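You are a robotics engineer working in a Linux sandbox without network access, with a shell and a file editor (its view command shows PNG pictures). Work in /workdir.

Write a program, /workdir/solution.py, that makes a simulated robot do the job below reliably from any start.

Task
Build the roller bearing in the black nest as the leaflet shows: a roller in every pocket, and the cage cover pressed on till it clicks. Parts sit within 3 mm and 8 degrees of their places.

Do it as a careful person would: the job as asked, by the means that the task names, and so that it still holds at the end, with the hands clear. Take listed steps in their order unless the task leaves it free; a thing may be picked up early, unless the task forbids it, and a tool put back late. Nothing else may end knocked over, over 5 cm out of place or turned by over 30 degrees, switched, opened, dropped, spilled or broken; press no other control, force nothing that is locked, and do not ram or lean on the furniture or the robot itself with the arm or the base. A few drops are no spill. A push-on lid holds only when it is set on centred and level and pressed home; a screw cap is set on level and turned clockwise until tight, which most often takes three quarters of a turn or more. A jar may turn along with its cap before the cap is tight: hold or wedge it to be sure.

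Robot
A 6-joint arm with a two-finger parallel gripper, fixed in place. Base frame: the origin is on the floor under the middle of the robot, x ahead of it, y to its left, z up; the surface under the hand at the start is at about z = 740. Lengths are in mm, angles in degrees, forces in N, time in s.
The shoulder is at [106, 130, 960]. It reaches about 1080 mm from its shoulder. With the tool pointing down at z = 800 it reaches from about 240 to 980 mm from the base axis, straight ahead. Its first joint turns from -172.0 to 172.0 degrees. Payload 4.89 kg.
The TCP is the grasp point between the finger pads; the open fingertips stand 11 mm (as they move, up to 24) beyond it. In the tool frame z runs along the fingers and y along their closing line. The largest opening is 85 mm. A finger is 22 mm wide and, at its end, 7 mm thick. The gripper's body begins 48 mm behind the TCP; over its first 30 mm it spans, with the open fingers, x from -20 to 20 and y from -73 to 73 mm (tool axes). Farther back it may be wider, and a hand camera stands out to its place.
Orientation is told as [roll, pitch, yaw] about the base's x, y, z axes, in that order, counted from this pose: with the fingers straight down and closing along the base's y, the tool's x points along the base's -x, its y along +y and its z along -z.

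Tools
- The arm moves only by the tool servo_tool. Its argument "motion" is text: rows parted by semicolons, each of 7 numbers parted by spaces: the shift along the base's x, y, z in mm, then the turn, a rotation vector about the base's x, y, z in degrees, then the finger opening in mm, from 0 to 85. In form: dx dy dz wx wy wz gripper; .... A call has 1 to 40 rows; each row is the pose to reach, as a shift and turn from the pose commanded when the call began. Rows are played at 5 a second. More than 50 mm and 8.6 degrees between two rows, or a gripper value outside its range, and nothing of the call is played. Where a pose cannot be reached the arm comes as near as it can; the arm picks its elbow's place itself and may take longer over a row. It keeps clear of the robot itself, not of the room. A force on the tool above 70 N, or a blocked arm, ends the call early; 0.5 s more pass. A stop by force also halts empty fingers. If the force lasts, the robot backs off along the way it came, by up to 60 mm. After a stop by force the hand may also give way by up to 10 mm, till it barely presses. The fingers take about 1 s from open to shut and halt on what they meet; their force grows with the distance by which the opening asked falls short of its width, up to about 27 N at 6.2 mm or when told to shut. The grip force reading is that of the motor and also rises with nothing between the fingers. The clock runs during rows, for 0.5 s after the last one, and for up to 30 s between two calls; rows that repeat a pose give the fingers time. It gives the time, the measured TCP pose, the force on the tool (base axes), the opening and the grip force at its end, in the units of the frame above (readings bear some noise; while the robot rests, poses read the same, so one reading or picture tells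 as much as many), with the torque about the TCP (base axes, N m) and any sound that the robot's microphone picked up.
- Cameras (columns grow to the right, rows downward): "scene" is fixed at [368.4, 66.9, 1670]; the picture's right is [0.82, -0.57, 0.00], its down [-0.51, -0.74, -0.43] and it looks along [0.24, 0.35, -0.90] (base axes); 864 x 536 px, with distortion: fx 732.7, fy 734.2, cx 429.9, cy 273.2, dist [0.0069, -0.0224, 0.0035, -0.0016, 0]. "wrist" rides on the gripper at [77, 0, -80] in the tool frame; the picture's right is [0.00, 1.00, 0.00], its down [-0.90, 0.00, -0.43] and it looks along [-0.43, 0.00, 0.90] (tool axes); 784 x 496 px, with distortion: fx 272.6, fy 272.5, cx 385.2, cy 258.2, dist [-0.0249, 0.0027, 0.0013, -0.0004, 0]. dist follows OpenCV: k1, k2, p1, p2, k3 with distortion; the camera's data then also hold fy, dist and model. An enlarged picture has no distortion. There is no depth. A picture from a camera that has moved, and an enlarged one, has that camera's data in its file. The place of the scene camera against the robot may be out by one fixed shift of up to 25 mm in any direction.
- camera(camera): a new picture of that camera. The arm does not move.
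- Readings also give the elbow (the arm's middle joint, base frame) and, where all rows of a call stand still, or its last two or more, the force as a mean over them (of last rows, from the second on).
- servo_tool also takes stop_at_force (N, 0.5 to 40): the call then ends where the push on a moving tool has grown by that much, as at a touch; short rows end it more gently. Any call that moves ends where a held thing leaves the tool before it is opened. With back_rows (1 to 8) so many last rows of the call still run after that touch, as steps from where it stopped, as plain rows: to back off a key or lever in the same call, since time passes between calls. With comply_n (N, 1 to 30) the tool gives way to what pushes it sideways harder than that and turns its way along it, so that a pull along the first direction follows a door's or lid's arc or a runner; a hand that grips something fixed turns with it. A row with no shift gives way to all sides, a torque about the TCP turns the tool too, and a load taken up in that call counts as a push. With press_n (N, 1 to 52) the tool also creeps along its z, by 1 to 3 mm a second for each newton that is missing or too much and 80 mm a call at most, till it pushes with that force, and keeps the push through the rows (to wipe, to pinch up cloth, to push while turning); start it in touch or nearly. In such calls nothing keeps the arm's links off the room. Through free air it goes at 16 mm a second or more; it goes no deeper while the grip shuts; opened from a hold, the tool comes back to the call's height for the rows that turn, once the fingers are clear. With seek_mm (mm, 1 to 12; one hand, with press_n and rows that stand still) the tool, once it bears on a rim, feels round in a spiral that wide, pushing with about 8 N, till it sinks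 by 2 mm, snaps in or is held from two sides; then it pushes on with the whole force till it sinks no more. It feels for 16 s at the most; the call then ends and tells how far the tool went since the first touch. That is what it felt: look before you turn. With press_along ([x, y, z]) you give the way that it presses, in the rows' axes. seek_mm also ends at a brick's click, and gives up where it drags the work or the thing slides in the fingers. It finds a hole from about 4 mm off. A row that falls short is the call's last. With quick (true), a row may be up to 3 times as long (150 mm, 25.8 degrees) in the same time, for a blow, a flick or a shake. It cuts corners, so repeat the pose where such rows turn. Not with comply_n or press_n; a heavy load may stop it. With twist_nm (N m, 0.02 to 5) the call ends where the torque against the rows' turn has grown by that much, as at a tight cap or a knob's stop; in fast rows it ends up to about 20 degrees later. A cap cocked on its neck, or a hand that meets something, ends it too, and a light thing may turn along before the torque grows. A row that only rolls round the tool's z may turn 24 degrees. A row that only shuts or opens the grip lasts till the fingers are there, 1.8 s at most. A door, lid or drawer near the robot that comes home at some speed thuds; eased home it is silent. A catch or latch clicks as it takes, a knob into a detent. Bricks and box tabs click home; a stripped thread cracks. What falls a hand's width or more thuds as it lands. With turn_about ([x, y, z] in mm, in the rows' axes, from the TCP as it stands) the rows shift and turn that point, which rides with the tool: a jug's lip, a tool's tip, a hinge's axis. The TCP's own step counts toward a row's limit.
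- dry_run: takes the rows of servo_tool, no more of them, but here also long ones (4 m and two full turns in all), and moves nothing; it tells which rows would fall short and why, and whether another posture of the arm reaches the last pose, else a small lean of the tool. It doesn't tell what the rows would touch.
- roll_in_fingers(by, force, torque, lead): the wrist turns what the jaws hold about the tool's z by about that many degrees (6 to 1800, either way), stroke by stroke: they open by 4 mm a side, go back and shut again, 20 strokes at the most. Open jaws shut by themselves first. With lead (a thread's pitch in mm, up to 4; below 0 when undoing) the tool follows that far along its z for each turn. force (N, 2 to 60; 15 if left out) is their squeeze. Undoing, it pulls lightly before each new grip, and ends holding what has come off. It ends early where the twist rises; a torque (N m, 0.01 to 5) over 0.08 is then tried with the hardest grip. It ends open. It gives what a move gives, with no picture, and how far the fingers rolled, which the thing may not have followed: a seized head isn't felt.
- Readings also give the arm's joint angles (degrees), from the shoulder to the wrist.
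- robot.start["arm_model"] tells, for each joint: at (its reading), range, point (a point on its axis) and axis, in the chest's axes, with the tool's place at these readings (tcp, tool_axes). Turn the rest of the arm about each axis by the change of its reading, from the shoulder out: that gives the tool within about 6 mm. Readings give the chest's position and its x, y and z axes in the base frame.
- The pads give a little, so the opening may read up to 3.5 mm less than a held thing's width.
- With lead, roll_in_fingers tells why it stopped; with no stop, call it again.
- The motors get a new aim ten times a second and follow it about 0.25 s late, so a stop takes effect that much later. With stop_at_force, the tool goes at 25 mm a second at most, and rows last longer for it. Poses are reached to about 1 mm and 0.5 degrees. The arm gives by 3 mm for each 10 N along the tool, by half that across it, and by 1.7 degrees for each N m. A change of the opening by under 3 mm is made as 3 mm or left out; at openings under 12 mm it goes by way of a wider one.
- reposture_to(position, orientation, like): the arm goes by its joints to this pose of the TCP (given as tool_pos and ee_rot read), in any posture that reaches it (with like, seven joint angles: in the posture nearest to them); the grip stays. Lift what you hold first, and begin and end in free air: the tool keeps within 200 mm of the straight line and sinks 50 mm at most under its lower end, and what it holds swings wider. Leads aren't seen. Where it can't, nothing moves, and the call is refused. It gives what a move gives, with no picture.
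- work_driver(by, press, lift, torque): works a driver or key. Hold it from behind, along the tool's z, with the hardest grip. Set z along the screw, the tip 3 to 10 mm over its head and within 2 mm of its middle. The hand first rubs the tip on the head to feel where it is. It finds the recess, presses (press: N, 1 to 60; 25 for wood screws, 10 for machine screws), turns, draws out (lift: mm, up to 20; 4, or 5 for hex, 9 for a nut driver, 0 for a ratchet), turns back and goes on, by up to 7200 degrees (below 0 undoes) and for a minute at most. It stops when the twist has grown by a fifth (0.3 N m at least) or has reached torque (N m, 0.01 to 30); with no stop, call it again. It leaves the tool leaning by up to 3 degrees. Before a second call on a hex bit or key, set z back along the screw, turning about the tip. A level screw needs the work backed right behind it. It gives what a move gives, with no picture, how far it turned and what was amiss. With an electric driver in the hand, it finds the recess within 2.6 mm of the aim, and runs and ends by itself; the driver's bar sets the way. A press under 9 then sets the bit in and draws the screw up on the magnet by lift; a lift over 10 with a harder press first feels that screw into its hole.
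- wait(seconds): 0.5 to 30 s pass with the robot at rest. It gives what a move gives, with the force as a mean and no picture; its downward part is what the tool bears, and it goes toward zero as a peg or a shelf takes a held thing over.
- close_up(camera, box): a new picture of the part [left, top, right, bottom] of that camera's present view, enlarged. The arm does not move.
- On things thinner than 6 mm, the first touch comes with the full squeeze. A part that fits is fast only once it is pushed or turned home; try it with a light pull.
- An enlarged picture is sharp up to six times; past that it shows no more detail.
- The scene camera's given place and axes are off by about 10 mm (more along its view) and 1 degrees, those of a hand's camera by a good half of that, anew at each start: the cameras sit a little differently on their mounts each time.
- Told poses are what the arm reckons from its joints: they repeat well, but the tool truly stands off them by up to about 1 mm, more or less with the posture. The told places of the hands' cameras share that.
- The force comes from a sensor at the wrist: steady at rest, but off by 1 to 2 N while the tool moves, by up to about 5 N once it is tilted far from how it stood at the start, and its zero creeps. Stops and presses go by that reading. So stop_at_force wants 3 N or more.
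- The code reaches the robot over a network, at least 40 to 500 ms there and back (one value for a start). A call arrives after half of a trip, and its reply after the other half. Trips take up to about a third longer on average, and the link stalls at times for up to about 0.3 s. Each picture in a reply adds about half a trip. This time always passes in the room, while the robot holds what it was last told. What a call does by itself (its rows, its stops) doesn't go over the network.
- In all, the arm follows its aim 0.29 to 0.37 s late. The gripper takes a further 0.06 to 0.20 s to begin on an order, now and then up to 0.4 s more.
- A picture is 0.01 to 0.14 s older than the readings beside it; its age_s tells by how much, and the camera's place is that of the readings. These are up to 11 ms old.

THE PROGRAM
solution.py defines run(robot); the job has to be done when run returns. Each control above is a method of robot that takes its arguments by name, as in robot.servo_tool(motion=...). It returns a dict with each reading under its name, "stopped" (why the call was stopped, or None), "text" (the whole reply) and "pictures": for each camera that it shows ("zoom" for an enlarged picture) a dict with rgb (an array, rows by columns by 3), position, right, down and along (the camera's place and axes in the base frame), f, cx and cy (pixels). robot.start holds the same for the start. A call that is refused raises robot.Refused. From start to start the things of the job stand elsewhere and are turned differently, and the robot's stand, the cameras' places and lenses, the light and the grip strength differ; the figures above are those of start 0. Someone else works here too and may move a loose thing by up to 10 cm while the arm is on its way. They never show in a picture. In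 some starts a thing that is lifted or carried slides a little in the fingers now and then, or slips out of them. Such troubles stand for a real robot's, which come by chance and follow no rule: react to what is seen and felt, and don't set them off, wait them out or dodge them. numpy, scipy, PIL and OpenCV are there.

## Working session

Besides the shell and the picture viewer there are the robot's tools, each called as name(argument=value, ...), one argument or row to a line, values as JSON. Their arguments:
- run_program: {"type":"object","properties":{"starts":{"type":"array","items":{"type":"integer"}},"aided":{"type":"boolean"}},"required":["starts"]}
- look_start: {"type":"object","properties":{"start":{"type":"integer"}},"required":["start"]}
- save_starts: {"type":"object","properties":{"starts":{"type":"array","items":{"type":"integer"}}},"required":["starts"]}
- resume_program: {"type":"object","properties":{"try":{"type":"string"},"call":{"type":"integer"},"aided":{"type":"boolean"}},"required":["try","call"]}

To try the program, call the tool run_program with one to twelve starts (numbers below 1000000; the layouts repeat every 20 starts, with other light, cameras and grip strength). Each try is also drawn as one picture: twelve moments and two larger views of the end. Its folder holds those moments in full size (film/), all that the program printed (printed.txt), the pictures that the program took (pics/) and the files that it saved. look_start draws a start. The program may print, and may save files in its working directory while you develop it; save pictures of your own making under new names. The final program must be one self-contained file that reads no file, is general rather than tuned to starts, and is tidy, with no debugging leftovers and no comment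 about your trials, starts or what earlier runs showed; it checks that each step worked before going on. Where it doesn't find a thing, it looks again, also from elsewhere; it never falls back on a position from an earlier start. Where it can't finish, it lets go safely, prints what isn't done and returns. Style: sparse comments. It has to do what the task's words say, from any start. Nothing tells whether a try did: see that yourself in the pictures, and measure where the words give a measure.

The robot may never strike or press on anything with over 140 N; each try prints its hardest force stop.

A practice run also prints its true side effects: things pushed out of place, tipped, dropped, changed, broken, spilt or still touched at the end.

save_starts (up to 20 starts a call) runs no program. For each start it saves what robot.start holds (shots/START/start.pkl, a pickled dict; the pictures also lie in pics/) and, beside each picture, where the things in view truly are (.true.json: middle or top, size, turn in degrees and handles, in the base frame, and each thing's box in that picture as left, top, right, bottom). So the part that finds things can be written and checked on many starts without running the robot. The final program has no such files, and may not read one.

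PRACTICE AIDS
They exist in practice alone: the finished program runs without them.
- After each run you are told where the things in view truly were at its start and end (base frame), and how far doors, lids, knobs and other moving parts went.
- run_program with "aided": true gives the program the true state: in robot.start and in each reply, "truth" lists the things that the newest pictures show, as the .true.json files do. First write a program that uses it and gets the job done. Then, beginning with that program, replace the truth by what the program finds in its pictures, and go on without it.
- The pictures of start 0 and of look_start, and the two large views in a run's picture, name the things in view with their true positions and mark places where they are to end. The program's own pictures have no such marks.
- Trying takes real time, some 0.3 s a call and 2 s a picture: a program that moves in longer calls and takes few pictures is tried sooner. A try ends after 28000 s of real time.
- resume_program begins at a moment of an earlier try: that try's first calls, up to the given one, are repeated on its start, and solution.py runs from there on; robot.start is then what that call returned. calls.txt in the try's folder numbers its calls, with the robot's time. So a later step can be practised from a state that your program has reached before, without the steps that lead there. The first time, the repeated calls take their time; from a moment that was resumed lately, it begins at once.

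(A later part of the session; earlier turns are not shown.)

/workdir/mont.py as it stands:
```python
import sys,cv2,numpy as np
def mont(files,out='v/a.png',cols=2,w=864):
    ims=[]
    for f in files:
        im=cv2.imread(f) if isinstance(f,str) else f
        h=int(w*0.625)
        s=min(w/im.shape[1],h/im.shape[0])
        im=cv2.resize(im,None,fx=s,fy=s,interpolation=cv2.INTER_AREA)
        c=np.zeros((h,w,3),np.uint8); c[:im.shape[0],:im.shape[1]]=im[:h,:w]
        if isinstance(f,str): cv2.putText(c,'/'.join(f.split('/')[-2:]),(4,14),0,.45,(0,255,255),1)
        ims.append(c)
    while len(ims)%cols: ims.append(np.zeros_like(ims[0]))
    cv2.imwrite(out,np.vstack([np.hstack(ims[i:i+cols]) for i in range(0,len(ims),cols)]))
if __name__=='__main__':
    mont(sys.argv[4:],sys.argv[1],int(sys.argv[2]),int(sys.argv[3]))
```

run_program(
  starts=[42,46,48,52,55,57,61,79],
  aided=true,
)

```text
start 42: the program ran to its end; ended at 78 s after 51 calls; force stops 0; side effects: none; picture: runs/008_start42/film.png
truly, at the start (base frame, mm): outer ring middle [706.0, 500.0, 753.0], turned -167.0 degrees; inner ring middle [483.0, 447.0, 753.0], turned -115.0 degrees; brass cage middle [676.0, 718.0, 752.0], turned -6.0 degrees; steel roller middle [756.0, 218.0, 750.0], turned -26.0 degrees; steel roller middle [530.0, 375.0, 750.0], turned -81.0 degrees; steel roller middle [734.0, 38.0, 750.0], turned 86.0 degrees; steel roller middle [737.0, 110.0, 750.0], turned 16.0 degrees; steel roller middle [787.0, 197.0, 750.0], turned -27.0 degrees; steel roller middle [456.0, 194.0, 750.0], turned 107.0 degrees; steel roller middle [807.0, 365.0, 750.0], turned 109.0 degrees; steel roller middle [778.0, 462.0, 750.0], turned 46.0 degrees; steel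 roller middle [568.0, 247.0, 750.0], turned 35.0 degrees; brass cage cover middle [675.0, 611.0, 760.0], turned -85.0 degrees; roller holder middle [657.0, 170.0, 747.0], turned -90.0 degrees; bearing nest middle [637.0, 360.0, 761.0], turned -90.0 degrees
truly, at the end (base frame, mm): outer ring middle [706.0, 500.0, 753.0], turned -167.0 degrees; inner ring middle [483.0, 447.0, 753.0], turned -115.0 degrees; brass cage middle [676.0, 718.0, 752.0], turned -6.0 degrees; steel roller middle [756.0, 218.0, 750.0], turned -26.0 degrees; steel roller middle [530.0, 375.0, 750.0], turned -81.0 degrees; steel roller middle [734.0, 38.0, 750.0], turned 86.0 degrees; steel roller middle [737.0, 110.0, 750.0], turned 16.0 degrees; steel roller middle [787.0, 197.0, 750.0], turned -27.0 degrees; steel roller middle [456.0, 194.0, 750.0], turned 107.0 degrees; steel roller middle [807.0, 365.0, 750.0], turned 109.0 degrees; steel roller middle [778.0, 462.0, 750.0], turned 46.0 degrees; steel roller middle [568.0, 247.0, 750.0], turned 35.0 degrees; brass cage cover middle [675.0, 611.0, 760.0], turned -85.0 degrees; roller holder middle [657.0, 170.0, 747.0], turned -90.0 degrees; oil can middle [967.0, -10.0, 833.0], turned -82.0 degrees; bearing nest middle [637.0, 360.0, 761.0], turned -90.0 degrees
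first [644.02509219 358.58198197 758.52648128] 0.6632980365759308
[644.4 358.8 758.1] 0.7
[644.1 359.  758.4] 0.72
[633.9 366.7 758.1] 0.69
[644.1 358.8 758.2] 0.7
[633.5 351.9 758. ] 0.72
mount [ 3.66 -6.49 -4.58 -0.25 -0.16  0.05] [636.38 359.2  760.  ] 89.88692950738586 0.09055419268098758
   [16] stopped in row 22: the force on the tool changed by as much  [637.5, 359.3, 807.0] [0.3, 0.1, 0.5] heard=None
post top 783.1991115299813 783.0
table yaw -0.11307049261414193
rel [('outer rin', [69.0, 141.0]), ('inner rin', [-154.0, 87.0]), ('brass cag', [39.0, 359.0]), ('steel rol', [120.0, -141.0]), ('steel rol', [-106.0, 16.0]), ('steel rol', [98.0, -321.0]), ('steel rol', [101.0, -249.0]), ('steel rol', [151.0, -162.0]), ('steel rol', [-180.0, -166.0]), ('steel rol', [171.0, 6.0]), ('steel rol', [141.0, 103.0]), ('steel rol', [-68.0, -112.0]), ('brass cag', [38.0, 252.0]), ('roller ho', [21.0, -189.0]), ('bearing n', [1.0, 1.0])]
outer ring lean 0
inner ring lean 0
brass cage lean 8
brass cage cover lean 0
steel roller lean 0
steel roller lean 0
steel roller lean 0

start 46: the program ran to its end; ended at 79 s after 51 calls; force stops 0; side effects: none; picture: runs/008_start46/film.png
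truly, at the start (base frame, mm): outer ring middle [340.0, 508.0, 753.0], turned -173.0 degrees; inner ring middle [376.0, 723.0, 753.0], turned -4.0 degrees; brass cage middle [646.0, 722.0, 752.0], turned -16.0 degrees; steel roller middle [625.0, 501.0, 750.0], turned 161.0 degrees; steel roller middle [510.0, 474.0, 750.0], turned -169.0 degrees; steel roller middle [730.0, 725.0, 750.0], turned -25.0 degrees; steel roller middle [394.0, 678.0, 750.0], turned 77.0 degrees; steel roller middle [625.0, 431.0, 750.0], turned 179.0 degrees; steel roller middle [572.0, 672.0, 750.0], turned -108.0 degrees; steel roller middle [522.0, 711.0, 750.0], turned 11.0 degrees; steel roller middle [457.0, 744.0, 750.0], turned 103.0 degrees; steel roller middle [793.0, 652.0, 750.0], turned 33.0 degrees; brass cage cover middle [186.0, 633.0, 760.0], turned -16.0 degrees; bearing nest middle [490.0, 587.0, 761.0], turned 0.0 degrees; ring pedestal middle [186.0, 633.0, 750.0], turned -16.0 degrees
truly, at the end (base frame, mm): outer ring middle [340.0, 508.0, 753.0], turned -173.0 degrees; inner ring middle [376.0, 723.0, 753.0], turned -4.0 degrees; brass cage middle [646.0, 722.0, 752.0], turned -16.0 degrees; steel roller middle [625.0, 501.0, 750.0], turned 161.0 degrees; steel roller middle [510.0, 474.0, 750.0], turned -169.0 degrees; steel roller middle [730.0, 725.0, 750.0], turned -25.0 degrees; steel roller middle [394.0, 678.0, 750.0], turned 77.0 degrees; steel roller middle [625.0, 431.0, 750.0], turned 179.0 degrees; steel roller middle [572.0, 672.0, 750.0], turned -108.0 degrees; steel roller middle [522.0, 711.0, 750.0], turned 11.0 degrees; steel roller middle [457.0, 744.0, 750.0], turned 103.0 degrees; steel roller middle [793.0, 652.0, 750.0], turned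 33.0 degrees; brass cage cover middle [186.0, 633.0, 760.0], turned -16.0 degrees; roller holder middle [680.0, 607.0, 747.0], turned 0.0 degrees; bearing nest middle [490.0, 587.0, 761.0], turned 0.0 degrees; oil can middle [860.0, 917.0, 833.0], turned 8.0 degrees
first [498.53771118 587.12389758 762.18243312] 0.6459077545629325
[498.6 586.7 762.3] 0.7
[498.7 587.1 762.6] 0.64
[488.3 594.7 762.2] 0.68
[498.6 587.  762.5] 0.68
[488.1 579.7 762.2] 0.64
mount [ 5.3  -6.93 -0.1  -0.22 -0.01 -0.27] [490.85 587.1  760.  ] 89.97687195340829 0.08469810357801345
   [16] stopped in row 21: the force on the tool changed by as much  [490.5, 586.4, 806.8] [0.5, -0.5, 0.4] heard=None
post top 782.8096930133926 782.8
table yaw 89.97687195340829
rel [('outer rin', [-79.0, 151.0]), ('inner rin', [136.0, 115.0]), ('brass cag', [135.0, -155.0]), ('steel rol', [-86.0, -134.0]), ('steel rol', [-113.0, -19.0]), ('steel rol', [138.0, -239.0]), ('steel rol', [91.0, 97.0]), ('steel rol', [-156.0, -134.0]), ('steel rol', [85.0, -81.0]), ('steel rol', [124.0, -31.0]), ('steel rol', [157.0, 34.0]), ('steel rol', [65.0, -302.0]), ('brass cag', [46.0, 305.0]), ('bearing n', [-0.0, 1.0]), ('ring pede', [46.0, 305.0])]
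outer ring lean 0
inner ring lean 0
brass cage lean 8
brass cage cover lean 0
steel roller lean 0
steel roller lean 0
steel roller lean 16

start 48: the program ran to its end; ended at 73 s after 51 calls; force stops 0; side effects: none; picture: runs/008_start48/film.png
truly, at the start (base frame, mm): outer ring middle [686.0, 725.0, 753.0], turned -60.0 degrees; inner ring middle [560.0, 407.0, 753.0], turned 71.0 degrees; brass cage middle [540.0, 496.0, 752.0], turned 62.0 degrees; steel roller middle [529.0, 165.0, 750.0], turned -19.0 degrees; steel roller middle [724.0, 53.0, 750.0], turned 178.0 degrees; steel roller middle [632.0, 4.0, 750.0], turned 129.0 degrees; steel roller middle [782.0, 436.0, 750.0], turned 107.0 degrees; steel roller middle [596.0, 242.0, 750.0], turned -18.0 degrees; steel roller middle [671.0, 265.0, 750.0], turned -169.0 degrees; steel roller middle [709.0, 257.0, 750.0], turned -177.0 degrees; steel roller middle [612.0, 203.0, 750.0], turned 89.0 degrees; steel roller middle [553.0, 307.0, 750.0], turned -88.0 degrees; brass cage cover middle [768.0, 585.0, 760.0], turned -94.0 degrees; roller holder middle [707.0, 170.0, 747.0], turned -90.0 degrees
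truly, at the end (base frame, mm): outer ring middle [686.0, 725.0, 753.0], turned -60.0 degrees; inner ring middle [560.0, 407.0, 753.0], turned 71.0 degrees; brass cage middle [540.0, 496.0, 752.0], turned 62.0 degrees; steel roller middle [529.0, 165.0, 750.0], turned -19.0 degrees; steel roller middle [724.0, 53.0, 750.0], turned 178.0 degrees; steel roller middle [632.0, 4.0, 750.0], turned 129.0 degrees; steel roller middle [782.0, 436.0, 750.0], turned 107.0 degrees; steel roller middle [596.0, 242.0, 750.0], turned -18.0 degrees; steel roller middle [671.0, 265.0, 750.0], turned -169.0 degrees; steel roller middle [709.0, 257.0, 750.0], turned -177.0 degrees; steel roller middle [612.0, 203.0, 750.0], turned 89.0 degrees; steel roller middle [553.0, 307.0, 750.0], turned -88.0 degrees; brass cage cover middle [768.0, 585.0, 760.0], turned -94.0 degrees; roller holder middle [707.0, 170.0, 747.0], turned -90.0 degrees; bearing nest middle [687.0, 360.0, 761.0], turned -90.0 degrees; oil can middle [1017.0, -10.0, 833.0], turned -82.0 degrees
first [684.28060534 357.12463211 756.034787  ] 0.654732518009362
[683.9 357.3 756.6] 0.71
[684.6 357.8 756.1] 0.72
[689.4 359.8 756.4] 0.7
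[684.5 357.5 756.3] 0.71
[683.8 363.1 756.4] 0.76
mount [ 1.15  3.59 -2.03 -0.1   0.36 -0.34] [686.03 360.49 760.  ] 90.1310895067355 0.06655244008266263
   [16] stopped in row 22: the force on the tool changed by as much  [686.6, 359.9, 806.8] [0.0, -0.3, 0.8] heard=None
post top 782.9006103235604 782.8
table yaw 0.13108950673550623
rel [('outer rin', [1.0, 365.0]), ('inner rin', [-126.0, 47.0]), ('brass cag', [-146.0, 136.0]), ('steel rol', [-157.0, -195.0]), ('steel rol', [37.0, -308.0]), ('steel rol', [-55.0, -356.0]), ('steel rol', [96.0, 75.0]), ('steel rol', [-90.0, -118.0]), ('steel rol', [-15.0, -95.0]), ('steel rol', [23.0, -104.0]), ('steel rol', [-74.0, -157.0]), ('steel rol', [-133.0, -53.0]), ('brass cag', [82.0, 224.0]), ('roller ho', [21.0, -191.0])]
outer ring lean 12
inner ring lean 0
brass cage lean 0
brass cage cover lean 4
steel roller lean 0
steel roller lean 0
steel roller lean 0

start 52: the program ran to its end; ended at 78 s after 51 calls; force stops 0; side effects: none; picture: runs/008_start52/film.png
truly, at the start (base frame, mm): outer ring middle [384.0, -431.0, 753.0], turned -3.0 degrees; inner ring middle [576.0, -387.0, 753.0], turned -1.0 degrees; brass cage middle [571.0, -726.0, 752.0], turned 43.0 degrees; steel roller middle [274.0, -808.0, 750.0], turned -16.0 degrees; steel roller middle [222.0, -703.0, 750.0], turned 119.0 degrees; steel roller middle [399.0, -649.0, 750.0], turned -35.0 degrees; steel roller middle [423.0, -690.0, 750.0], turned -165.0 degrees; steel roller middle [625.0, -563.0, 750.0], turned -117.0 degrees; steel roller middle [316.0, -608.0, 750.0], turned 159.0 degrees; steel roller middle [296.0, -538.0, 750.0], turned -24.0 degrees; steel roller middle [588.0, -661.0, 750.0], turned -37.0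 degrees; steel roller middle [479.0, -752.0, 750.0], turned -122.0 degrees; brass cage cover middle [737.0, -532.0, 760.0], turned -149.0 degrees; bearing nest middle [493.0, -620.0, 761.0], turned -135.0 degrees; roller holder middle [373.0, -769.0, 747.0], turned -135.0 degrees
truly, at the end (base frame, mm): outer ring middle [384.0, -431.0, 753.0], turned -3.0 degrees; inner ring middle [576.0, -387.0, 753.0], turned -1.0 degrees; brass cage middle [571.0, -726.0, 752.0], turned 43.0 degrees; steel roller middle [274.0, -808.0, 750.0], turned -16.0 degrees; steel roller middle [222.0, -703.0, 750.0], turned 119.0 degrees; steel roller middle [399.0, -649.0, 750.0], turned -35.0 degrees; steel roller middle [423.0, -690.0, 750.0], turned -165.0 degrees; steel roller middle [625.0, -563.0, 750.0], turned -117.0 degrees; steel roller middle [316.0, -608.0, 750.0], turned 159.0 degrees; steel roller middle [296.0, -538.0, 750.0], turned -24.0 degrees; steel roller middle [588.0, -661.0, 750.0], turned -37.0 degrees; steel roller middle [479.0, -752.0, 750.0], turned -122.0 degrees; bearing nest middle [493.0, -620.0, 761.0], turned -135.0 degrees; roller holder middle [373.0, -769.0, 747.0], turned -135.0 degrees; leaflet middle [696.0, -825.0, 873.0], turned -137.0 degrees; ring pedestal middle [737.0, -532.0, 750.0], turned -149.0 degrees
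first [ 487.0066189  -613.95604486  774.32882611] 0.7129673874351571
[ 486.9 -614.3  774.3] 0.76
[ 487.3 -614.6  774.3] 0.73
[ 487.2 -628.   774.3] 0.74
[ 487.1 -614.4  774.4] 0.74
[ 499.7 -619.2  774.6] 0.75
mount [ 1.91  0.27 16.5  -0.27 -0.02 -0.21] [ 491.79 -621.2   760.  ] 44.956625381559 0.06521454512504969
   [16] stopped in row 22: the force on the tool changed by as much  [492.3, -620.8, 806.9] [-0.1, -0.1, 1.0] heard=None
post top 782.6025613453073 782.9
table yaw -45.043374618441
rel [('outer rin', [-211.0, 58.0]), ('inner rin', [-106.0, 225.0]), ('brass cag', [130.0, -18.0]), ('steel rol', [-22.0, -286.0]), ('steel rol', [-133.0, -249.0]), ('steel rol', [-46.0, -85.0]), ('steel rol', [0.0, -97.0]), ('steel rol', [53.0, 135.0]), ('steel rol', [-134.0, -115.0]), ('steel rol', [-197.0, -80.0]), ('steel rol', [96.0, 40.0]), ('steel rol', [84.0, -101.0]), ('brass cag', [110.0, 237.0]), ('bearing n', [0.0, 2.0]), ('roller ho', [21.0, -188.0])]
outer ring lean 0
inner ring lean 0
brass cage lean 0
brass cage cover lean 0
steel roller lean 0
steel roller lean 0
steel roller lean 0

start 55: the program ran to its end; ended at 96 s after 51 calls; force stops 0; side effects: none; picture: runs/008_start55/film.png
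truly, at the start (base frame, mm): outer ring middle [287.0, 544.0, 753.0], turned 168.0 degrees; inner ring middle [113.0, 508.0, 753.0], turned 94.0 degrees; brass cage middle [537.0, 700.0, 752.0], turned 84.0 degrees; steel roller middle [393.0, 595.0, 750.0], turned 128.0 degrees; steel roller middle [625.0, 430.0, 750.0], turned 58.0 degrees; steel roller middle [684.0, 724.0, 750.0], turned -45.0 degrees; steel roller middle [562.0, 452.0, 750.0], turned 35.0 degrees; steel roller middle [406.0, 703.0, 750.0], turned 15.0 degrees; steel roller middle [491.0, 437.0, 750.0], turned -67.0 degrees; steel roller middle [588.0, 560.0, 750.0], turned 107.0 degrees; steel roller middle [770.0, 587.0, 750.0], turned -48.0 degrees; steel roller middle [704.0, 505.0, 750.0], turned -156.0 degrees; brass cage cover middle [328.0, 674.0, 760.0], turned 35.0 degrees; bearing nest middle [490.0, 587.0, 761.0], turned 0.0 degrees; roller holder middle [680.0, 607.0, 747.0], turned 0.0 degrees; ring pedestal middle [328.0, 674.0, 750.0], turned 35.0 degrees
truly, at the end (base frame, mm): outer ring middle [287.0, 544.0, 753.0], turned 168.0 degrees; inner ring middle [113.0, 508.0, 753.0], turned 94.0 degrees; brass cage middle [537.0, 700.0, 752.0], turned 84.0 degrees; steel roller middle [393.0, 595.0, 750.0], turned 128.0 degrees; steel roller middle [625.0, 430.0, 750.0], turned 58.0 degrees; steel roller middle [684.0, 724.0, 750.0], turned -45.0 degrees; steel roller middle [562.0, 452.0, 750.0], turned 35.0 degrees; steel roller middle [491.0, 437.0, 750.0], turned -67.0 degrees; steel roller middle [588.0, 560.0, 750.0], turned 107.0 degrees; steel roller middle [770.0, 587.0, 750.0], turned -48.0 degrees; steel roller middle [704.0, 505.0, 750.0], turned -156.0 degrees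; brass cage cover middle [328.0, 674.0, 760.0], turned 35.0 degrees; roller holder middle [680.0, 607.0, 747.0], turned 0.0 degrees; leaflet middle [519.0, 856.0, 873.0], turned 0.0 degrees; bearing nest middle [490.0, 587.0, 761.0], turned 0.0 degrees; oil can middle [860.0, 917.0, 833.0], turned 8.0 degrees
first [496.81698029 588.76814292 755.06223152] 0.7064317580508382
[495.  588.4 755.8] 0.74
[495.3 588.8 755.5] 0.67
[486.8 589.9 755.7] 0.71
[495.  588.5 755.7] 0.72
[491.  581.3 755.8] 0.69
mount [-0.08 -1.56 -5.98  0.33  0.41 -0.17] [490.5  586.32 760.  ] 89.89389420352728 0.046599249102333797
   [16] stopped in row 22: the force on the tool changed by as much  [490.1, 587.2, 806.7] [0.5, 0.5, 1.4] heard=None
post top 782.9208635111273 782.7
table yaw 89.89389420352728
rel [('outer rin', [-43.0, 203.0]), ('inner rin', [-79.0, 377.0]), ('brass cag', [114.0, -46.0]), ('steel rol', [9.0, 98.0]), ('steel rol', [-156.0, -135.0]), ('steel rol', [138.0, -193.0]), ('steel rol', [-134.0, -72.0]), ('steel rol', [117.0, 85.0]), ('steel rol', [-149.0, -1.0]), ('steel rol', [-26.0, -98.0]), ('steel rol', [1.0, -279.0]), ('steel rol', [-81.0, -214.0]), ('brass cag', [87.0, 163.0]), ('bearing n', [1.0, 1.0]), ('roller ho', [21.0, -189.0]), ('ring pede', [87.0, 163.0])]
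outer ring lean 0
inner ring lean 0
brass cage lean 0
brass cage cover lean 0
steel roller lean 0
steel roller lean 0
steel roller lean 12

start 57: the program ran to its end; ended at 91 s after 51 calls; force stops 0; side effects: none; picture: runs/008_start57/film.png
truly, at the start (base frame, mm): outer ring middle [608.0, 84.0, 753.0], turned 152.0 degrees; inner ring middle [618.0, -86.0, 753.0], turned -46.0 degrees; brass cage middle [582.0, -182.0, 752.0], turned 58.0 degrees; steel roller middle [787.0, -26.0, 750.0], turned -31.0 degrees; steel roller middle [900.0, -455.0, 750.0], turned 100.0 degrees; steel roller middle [559.0, -373.0, 750.0], turned 144.0 degrees; steel roller middle [555.0, -273.0, 750.0], turned 168.0 degrees; steel roller middle [658.0, -435.0, 750.0], turned 115.0 degrees; steel roller middle [647.0, -225.0, 750.0], turned -117.0 degrees; steel roller middle [737.0, -236.0, 750.0], turned 3.0 degrees; steel roller middle [591.0, -428.0, 750.0], turned -7.0 degrees; steel roller middle [847.0, -195.0, 750.0], turned 176.0 degrees; brass cage cover middle [753.0, 179.0, 760.0], turned -59.0 degrees; bearing nest middle [737.0, -140.0, 761.0], turned -90.0 degrees; ring pedestal middle [753.0, 179.0, 750.0], turned -59.0 degrees
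truly, at the end (base frame, mm): outer ring middle [608.0, 84.0, 753.0], turned 152.0 degrees; inner ring middle [618.0, -86.0, 753.0], turned -46.0 degrees; brass cage middle [582.0, -182.0, 752.0], turned 58.0 degrees; steel roller middle [787.0, -26.0, 750.0], turned -31.0 degrees; steel roller middle [900.0, -455.0, 750.0], turned 100.0 degrees; steel roller middle [559.0, -373.0, 750.0], turned 144.0 degrees; steel roller middle [555.0, -273.0, 750.0], turned 168.0 degrees; steel roller middle [658.0, -435.0, 750.0], turned 115.0 degrees; steel roller middle [647.0, -225.0, 750.0], turned -117.0 degrees; steel roller middle [737.0, -236.0, 750.0], turned 3.0 degrees; steel roller middle [591.0, -428.0, 750.0], turned -7.0 degrees; steel roller middle [847.0, -195.0, 750.0], turned 176.0 degrees; brass cage cover middle [753.0, 179.0, 760.0], turned -59.0 degrees; roller holder middle [757.0, -330.0, 747.0], turned -90.0 degrees; bearing nest middle [737.0, -140.0, 761.0], turned -90.0 degrees
first [ 734.78355316 -134.35335859  758.05491218] 0.6914459325868764
[ 734.8 -136.1  756.7] 0.73
[ 735.2 -135.9  757.8] 0.7
[ 734.  -143.4  757.2] 0.71
[ 734.9 -135.8  757.6] 0.72
[ 741.5 -139.6  757.4] 0.71
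mount [-1.42  2.78 -0.67 -0.48 -0.47 -0.46] [ 737.1 -140.   760. ] 90.00259941489914 0.08186532582067153
   [16] stopped in row 22: the force on the tool changed by as much  [737.5, -139.4, 806.8] [0.4, -0.3, 0.7] heard=None
post top 782.9198976992931 782.8
table yaw 0.0025994148991372867
rel [('outer rin', [-129.0, 224.0]), ('inner rin', [-119.0, 54.0]), ('brass cag', [-155.0, -42.0]), ('steel rol', [50.0, 114.0]), ('steel rol', [163.0, -315.0]), ('steel rol', [-178.0, -233.0]), ('steel rol', [-182.0, -133.0]), ('steel rol', [-79.0, -295.0]), ('steel rol', [-90.0, -85.0]), ('steel rol', [-0.0, -96.0]), ('steel rol', [-146.0, -288.0]), ('steel rol', [110.0, -55.0]), ('brass cag', [16.0, 319.0]), ('bearing n', [-0.0, 0.0]), ('ring pede', [16.0, 319.0])]
outer ring lean 0
inner ring lean 0
brass cage lean 0
brass cage cover lean 0
steel roller lean 0
steel roller lean 12
steel roller lean 0

start 61: the program ran to its end; ended at 93 s after 51 calls; force stops 0; side effects: none; picture: runs/008_start61/film.png
truly, at the start (base frame, mm): outer ring middle [574.0, 720.0, 753.0], turned -175.0 degrees; inner ring middle [651.0, 476.0, 753.0], turned 83.0 degrees; brass cage middle [524.0, 559.0, 752.0], turned -68.0 degrees; steel roller middle [435.0, 443.0, 750.0], turned 88.0 degrees; steel roller middle [523.0, 186.0, 746.0], turned 66.0 degrees; steel roller middle [706.0, 262.0, 750.0], turned -60.0 degrees; steel roller middle [552.0, 109.0, 757.0], turned 157.0 degrees; steel roller middle [450.0, 341.0, 750.0], turned -70.0 degrees; steel roller middle [727.0, 329.0, 750.0], turned -53.0 degrees; steel roller middle [543.0, 447.0, 750.0], turned -142.0 degrees; steel roller middle [587.0, 268.0, 750.0], turned 55.0 degrees; steel roller middle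 [674.0, 325.0, 750.0], turned 5.0 degrees; brass cage cover middle [662.0, 581.0, 760.0], turned -76.0 degrees; bearing nest middle [587.0, 360.0, 761.0], turned -90.0 degrees
truly, at the end (base frame, mm): outer ring middle [574.0, 720.0, 753.0], turned -175.0 degrees; inner ring middle [651.0, 476.0, 753.0], turned 83.0 degrees; brass cage middle [524.0, 559.0, 752.0], turned -68.0 degrees; steel roller middle [435.0, 443.0, 750.0], turned 88.0 degrees; steel roller middle [706.0, 262.0, 750.0], turned -60.0 degrees; steel roller middle [552.0, 109.0, 757.0], turned 157.0 degrees; steel roller middle [450.0, 341.0, 750.0], turned -70.0 degrees; steel roller middle [727.0, 329.0, 750.0], turned -53.0 degrees; steel roller middle [543.0, 447.0, 750.0], turned -142.0 degrees; steel roller middle [587.0, 268.0, 750.0], turned 55.0 degrees; steel roller middle [674.0, 325.0, 750.0], turned 5.0 degrees; brass cage cover middle [662.0, 581.0, 760.0], turned -76.0 degrees; bearing nest middle [587.0, 360.0, 761.0], turned -90.0 degrees; ring pedestal middle [662.0, 581.0, 750.0], turned -76.0 degrees; roller holder middle [591.0, 135.0, 747.0], turned -101.0 degrees; leaflet middle [857.0, 360.0, 873.0], turned -91.0 degrees
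first [582.63927451 365.01583337 765.92864804] 0.6896251129285886
[582.8 364.7 766.5] 0.71
[582.  364.9 766.4] 0.71
[584.5 354.9 766.7] 0.69
[582.5 364.7 766.8] 0.69
[592.  363.  766.3] 0.75
mount [-5.29 -1.35  7.21 -0.22 -0.06  0.36] [586.71 360.53 760.  ] 0.09101930467590874 0.11012542811372308
   [16] stopped in row 22: the force on the tool changed by as much  [586.5, 360.6, 806.5] [0.1, -0.4, 0.8] heard=None
post top 782.340206230383 782.5
table yaw 0.09101930467590874
rel [('outer rin', [-12.0, 359.0]), ('inner rin', [64.0, 115.0]), ('brass cag', [-62.0, 199.0]), ('steel rol', [-152.0, 83.0]), ('steel rol', [-64.0, -174.0]), ('steel rol', [119.0, -99.0]), ('steel rol', [-35.0, -251.0]), ('steel rol', [-137.0, -19.0]), ('steel rol', [140.0, -32.0]), ('steel rol', [-44.0, 87.0]), ('steel rol', [0.0, -93.0]), ('steel rol', [87.0, -36.0]), ('brass cag', [76.0, 220.0]), ('bearing n', [0.0, -1.0])]
outer ring lean 0
inner ring lean 0
brass cage lean 0
brass cage cover lean 0
steel roller lean 0
steel roller lean 0
steel roller lean 0

start 79: the program ran to its end; ended at 86 s after 51 calls; force stops 0; side effects: none; picture: runs/008_start79/film.png
truly, at the start (base frame, mm): outer ring middle [533.0, -258.0, 753.0], turned 139.0 degrees; inner ring middle [750.0, -231.0, 753.0], turned -98.0 degrees; brass cage middle [794.0, -110.0, 752.0], turned 149.0 degrees; steel roller middle [545.0, -607.0, 750.0], turned -36.0 degrees; steel roller middle [773.0, -409.0, 750.0], turned 101.0 degrees; steel roller middle [686.0, -250.0, 750.0], turned 81.0 degrees; steel roller middle [646.0, -157.0, 750.0], turned 169.0 degrees; steel roller middle [362.0, -501.0, 750.0], turned -108.0 degrees; steel roller middle [721.0, -446.0, 750.0], turned 102.0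 degrees; steel roller middle [650.0, -476.0, 750.0], turned 77.0 degrees; steel roller middle [600.0, -448.0, 750.0], turned 88.0 degrees; steel roller middle [564.0, -674.0, 750.0], turned -47.0 degrees; brass cage cover middle [844.0, -295.0, 760.0], turned -157.0 degrees; bearing nest middle [634.0, -337.0, 761.0], turned -135.0 degrees; roller holder middle [514.0, -486.0, 747.0], turned -135.0 degrees
truly, at the end (base frame, mm): outer ring middle [533.0, -258.0, 753.0], turned 139.0 degrees; inner ring middle [750.0, -231.0, 753.0], turned -98.0 degrees; brass cage middle [794.0, -110.0, 752.0], turned 149.0 degrees; steel roller middle [545.0, -607.0, 750.0], turned -36.0 degrees; steel roller middle [773.0, -409.0, 750.0], turned 101.0 degrees; steel roller middle [686.0, -250.0, 750.0], turned 81.0 degrees; steel roller middle [646.0, -157.0, 750.0], turned 169.0 degrees; steel roller middle [362.0, -501.0, 750.0], turned -108.0 degrees; steel roller middle [721.0, -446.0, 750.0], turned 102.0 degrees; steel roller middle [650.0, -476.0, 750.0], turned 77.0 degrees; steel roller middle [600.0, -448.0, 750.0], turned 88.0 degrees; steel roller middle [564.0, -674.0, 750.0], turned -47.0 degrees; brass cage cover middle [844.0, -295.0, 760.0], turned -157.0 degrees; bearing nest middle [634.0, -337.0, 761.0], turned -135.0 degrees; ring pedestal middle [844.0, -295.0, 750.0], turned -157.0 degrees; roller holder middle [514.0, -486.0, 747.0], turned -135.0 degrees
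first [ 639.73966665 -330.7767941   762.41661225] 0.7026397636191387
[ 639.3 -331.7  762.1] 0.72
[ 638.8 -330.9  762.4] 0.7
[ 628.  -335.1  762.6] 0.69
[ 639.  -331.3  762.3] 0.71
[ 638.6 -343.2  762.4] 0.76
mount [-5.46 -0.36  2.49 -0.01 -0.53  0.37] [ 634.68 -337.02  760.  ] 44.87198731545111 0.08238053283038071
   [16] stopped in row 20: the force on the tool changed by as much  [634.9, -337.9, 808.5] [-0.1, -1.2, 0.2] heard=None
post top 784.1984106628638 784.5
table yaw -45.12801268454889
rel [('outer rin', [-128.0, -16.0]), ('inner rin', [6.0, 157.0]), ('brass cag', [-48.0, 273.0]), ('steel rol', [128.0, -254.0]), ('steel rol', [149.0, 47.0]), ('steel rol', [-25.0, 98.0]), ('steel rol', [-120.0, 135.0]), ('steel rol', [-76.0, -309.0]), ('steel rol', [138.0, -16.0]), ('steel rol', [109.0, -87.0]), ('steel rol', [54.0, -103.0]), ('steel rol', [189.0, -288.0]), ('brass cag', [118.0, 178.0]), ('bearing n', [-0.0, -0.0]), ('roller ho', [20.0, -191.0])]
outer ring lean 0
inner ring lean 0
brass cage lean 0
brass cage cover lean 0
steel roller lean 0
steel roller lean 0
steel roller lean 0
```

```bash
cd /workdir; ls runs/007_start1/pics | head -50 | tr '\n' ' '; P=runs/007_start1/pics; python3 mont.py v/a.png 3 620 $P/01[9]_wrist.png $P/02?_wrist.png
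```

```text
000_scene.json 000_scene.png 000_wrist.json 000_wrist.png 003_wrist.json 003_wrist.png 005_zoom.json 005_zoom.png 007_zoom.json 007_zoom.png 010_zoom.json 010_zoom.png 013_zoom.json 013_zoom.png 016_zoom.json 016_zoom.png 019_zoom.json 019_zoom.png 024_zoom.json 024_zoom.png 028_wrist.json 028_wrist.png 030_wrist.json 030_wrist.png 033_wrist.json 033_wrist.png 035_wrist.json 035_wrist.png 038_wrist.json 038_wrist.png 040_wrist.json 040_wrist.png 043_zoom.json 043_zoom.png 044_zoom.json 044_zoom.png 046_zoom.json 046_zoom.png 047_zoom.json 047_zoom.png 050_zoom.json 050_zoom.png 051_zoom.json 051_zoom.png 054_zoom.json 054_zoom.png 055_zoom.json 055_zoom.png 058_zoom.json 058_zoom.png [ WARN:0@0.009] global loadsave.cpp:275 findDecoder imread_('runs/007_start1/pics/01[9]_wrist.png'): can't open/read file: check file path/integrity
Traceback (most recent call last):
  File "/workdir/mont.py", line 15, in <module>
    mont(sys.argv[4:],sys.argv[1],int(sys.argv[2]),int(sys.argv[3]))
    ~~~~^^^^^^^^^^^^^^^^^^^^^^^^^^^^^^^^^^^^^^^^^^^^^^^^^^^^^^^^^^^^
  File "/workdir/mont.py", line 7, in mont
    s=min(w/im.shape[1],h/im.shape[0])
            ^^^^^^^^
AttributeError: 'NoneType' object has no attribute 'shape'
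```

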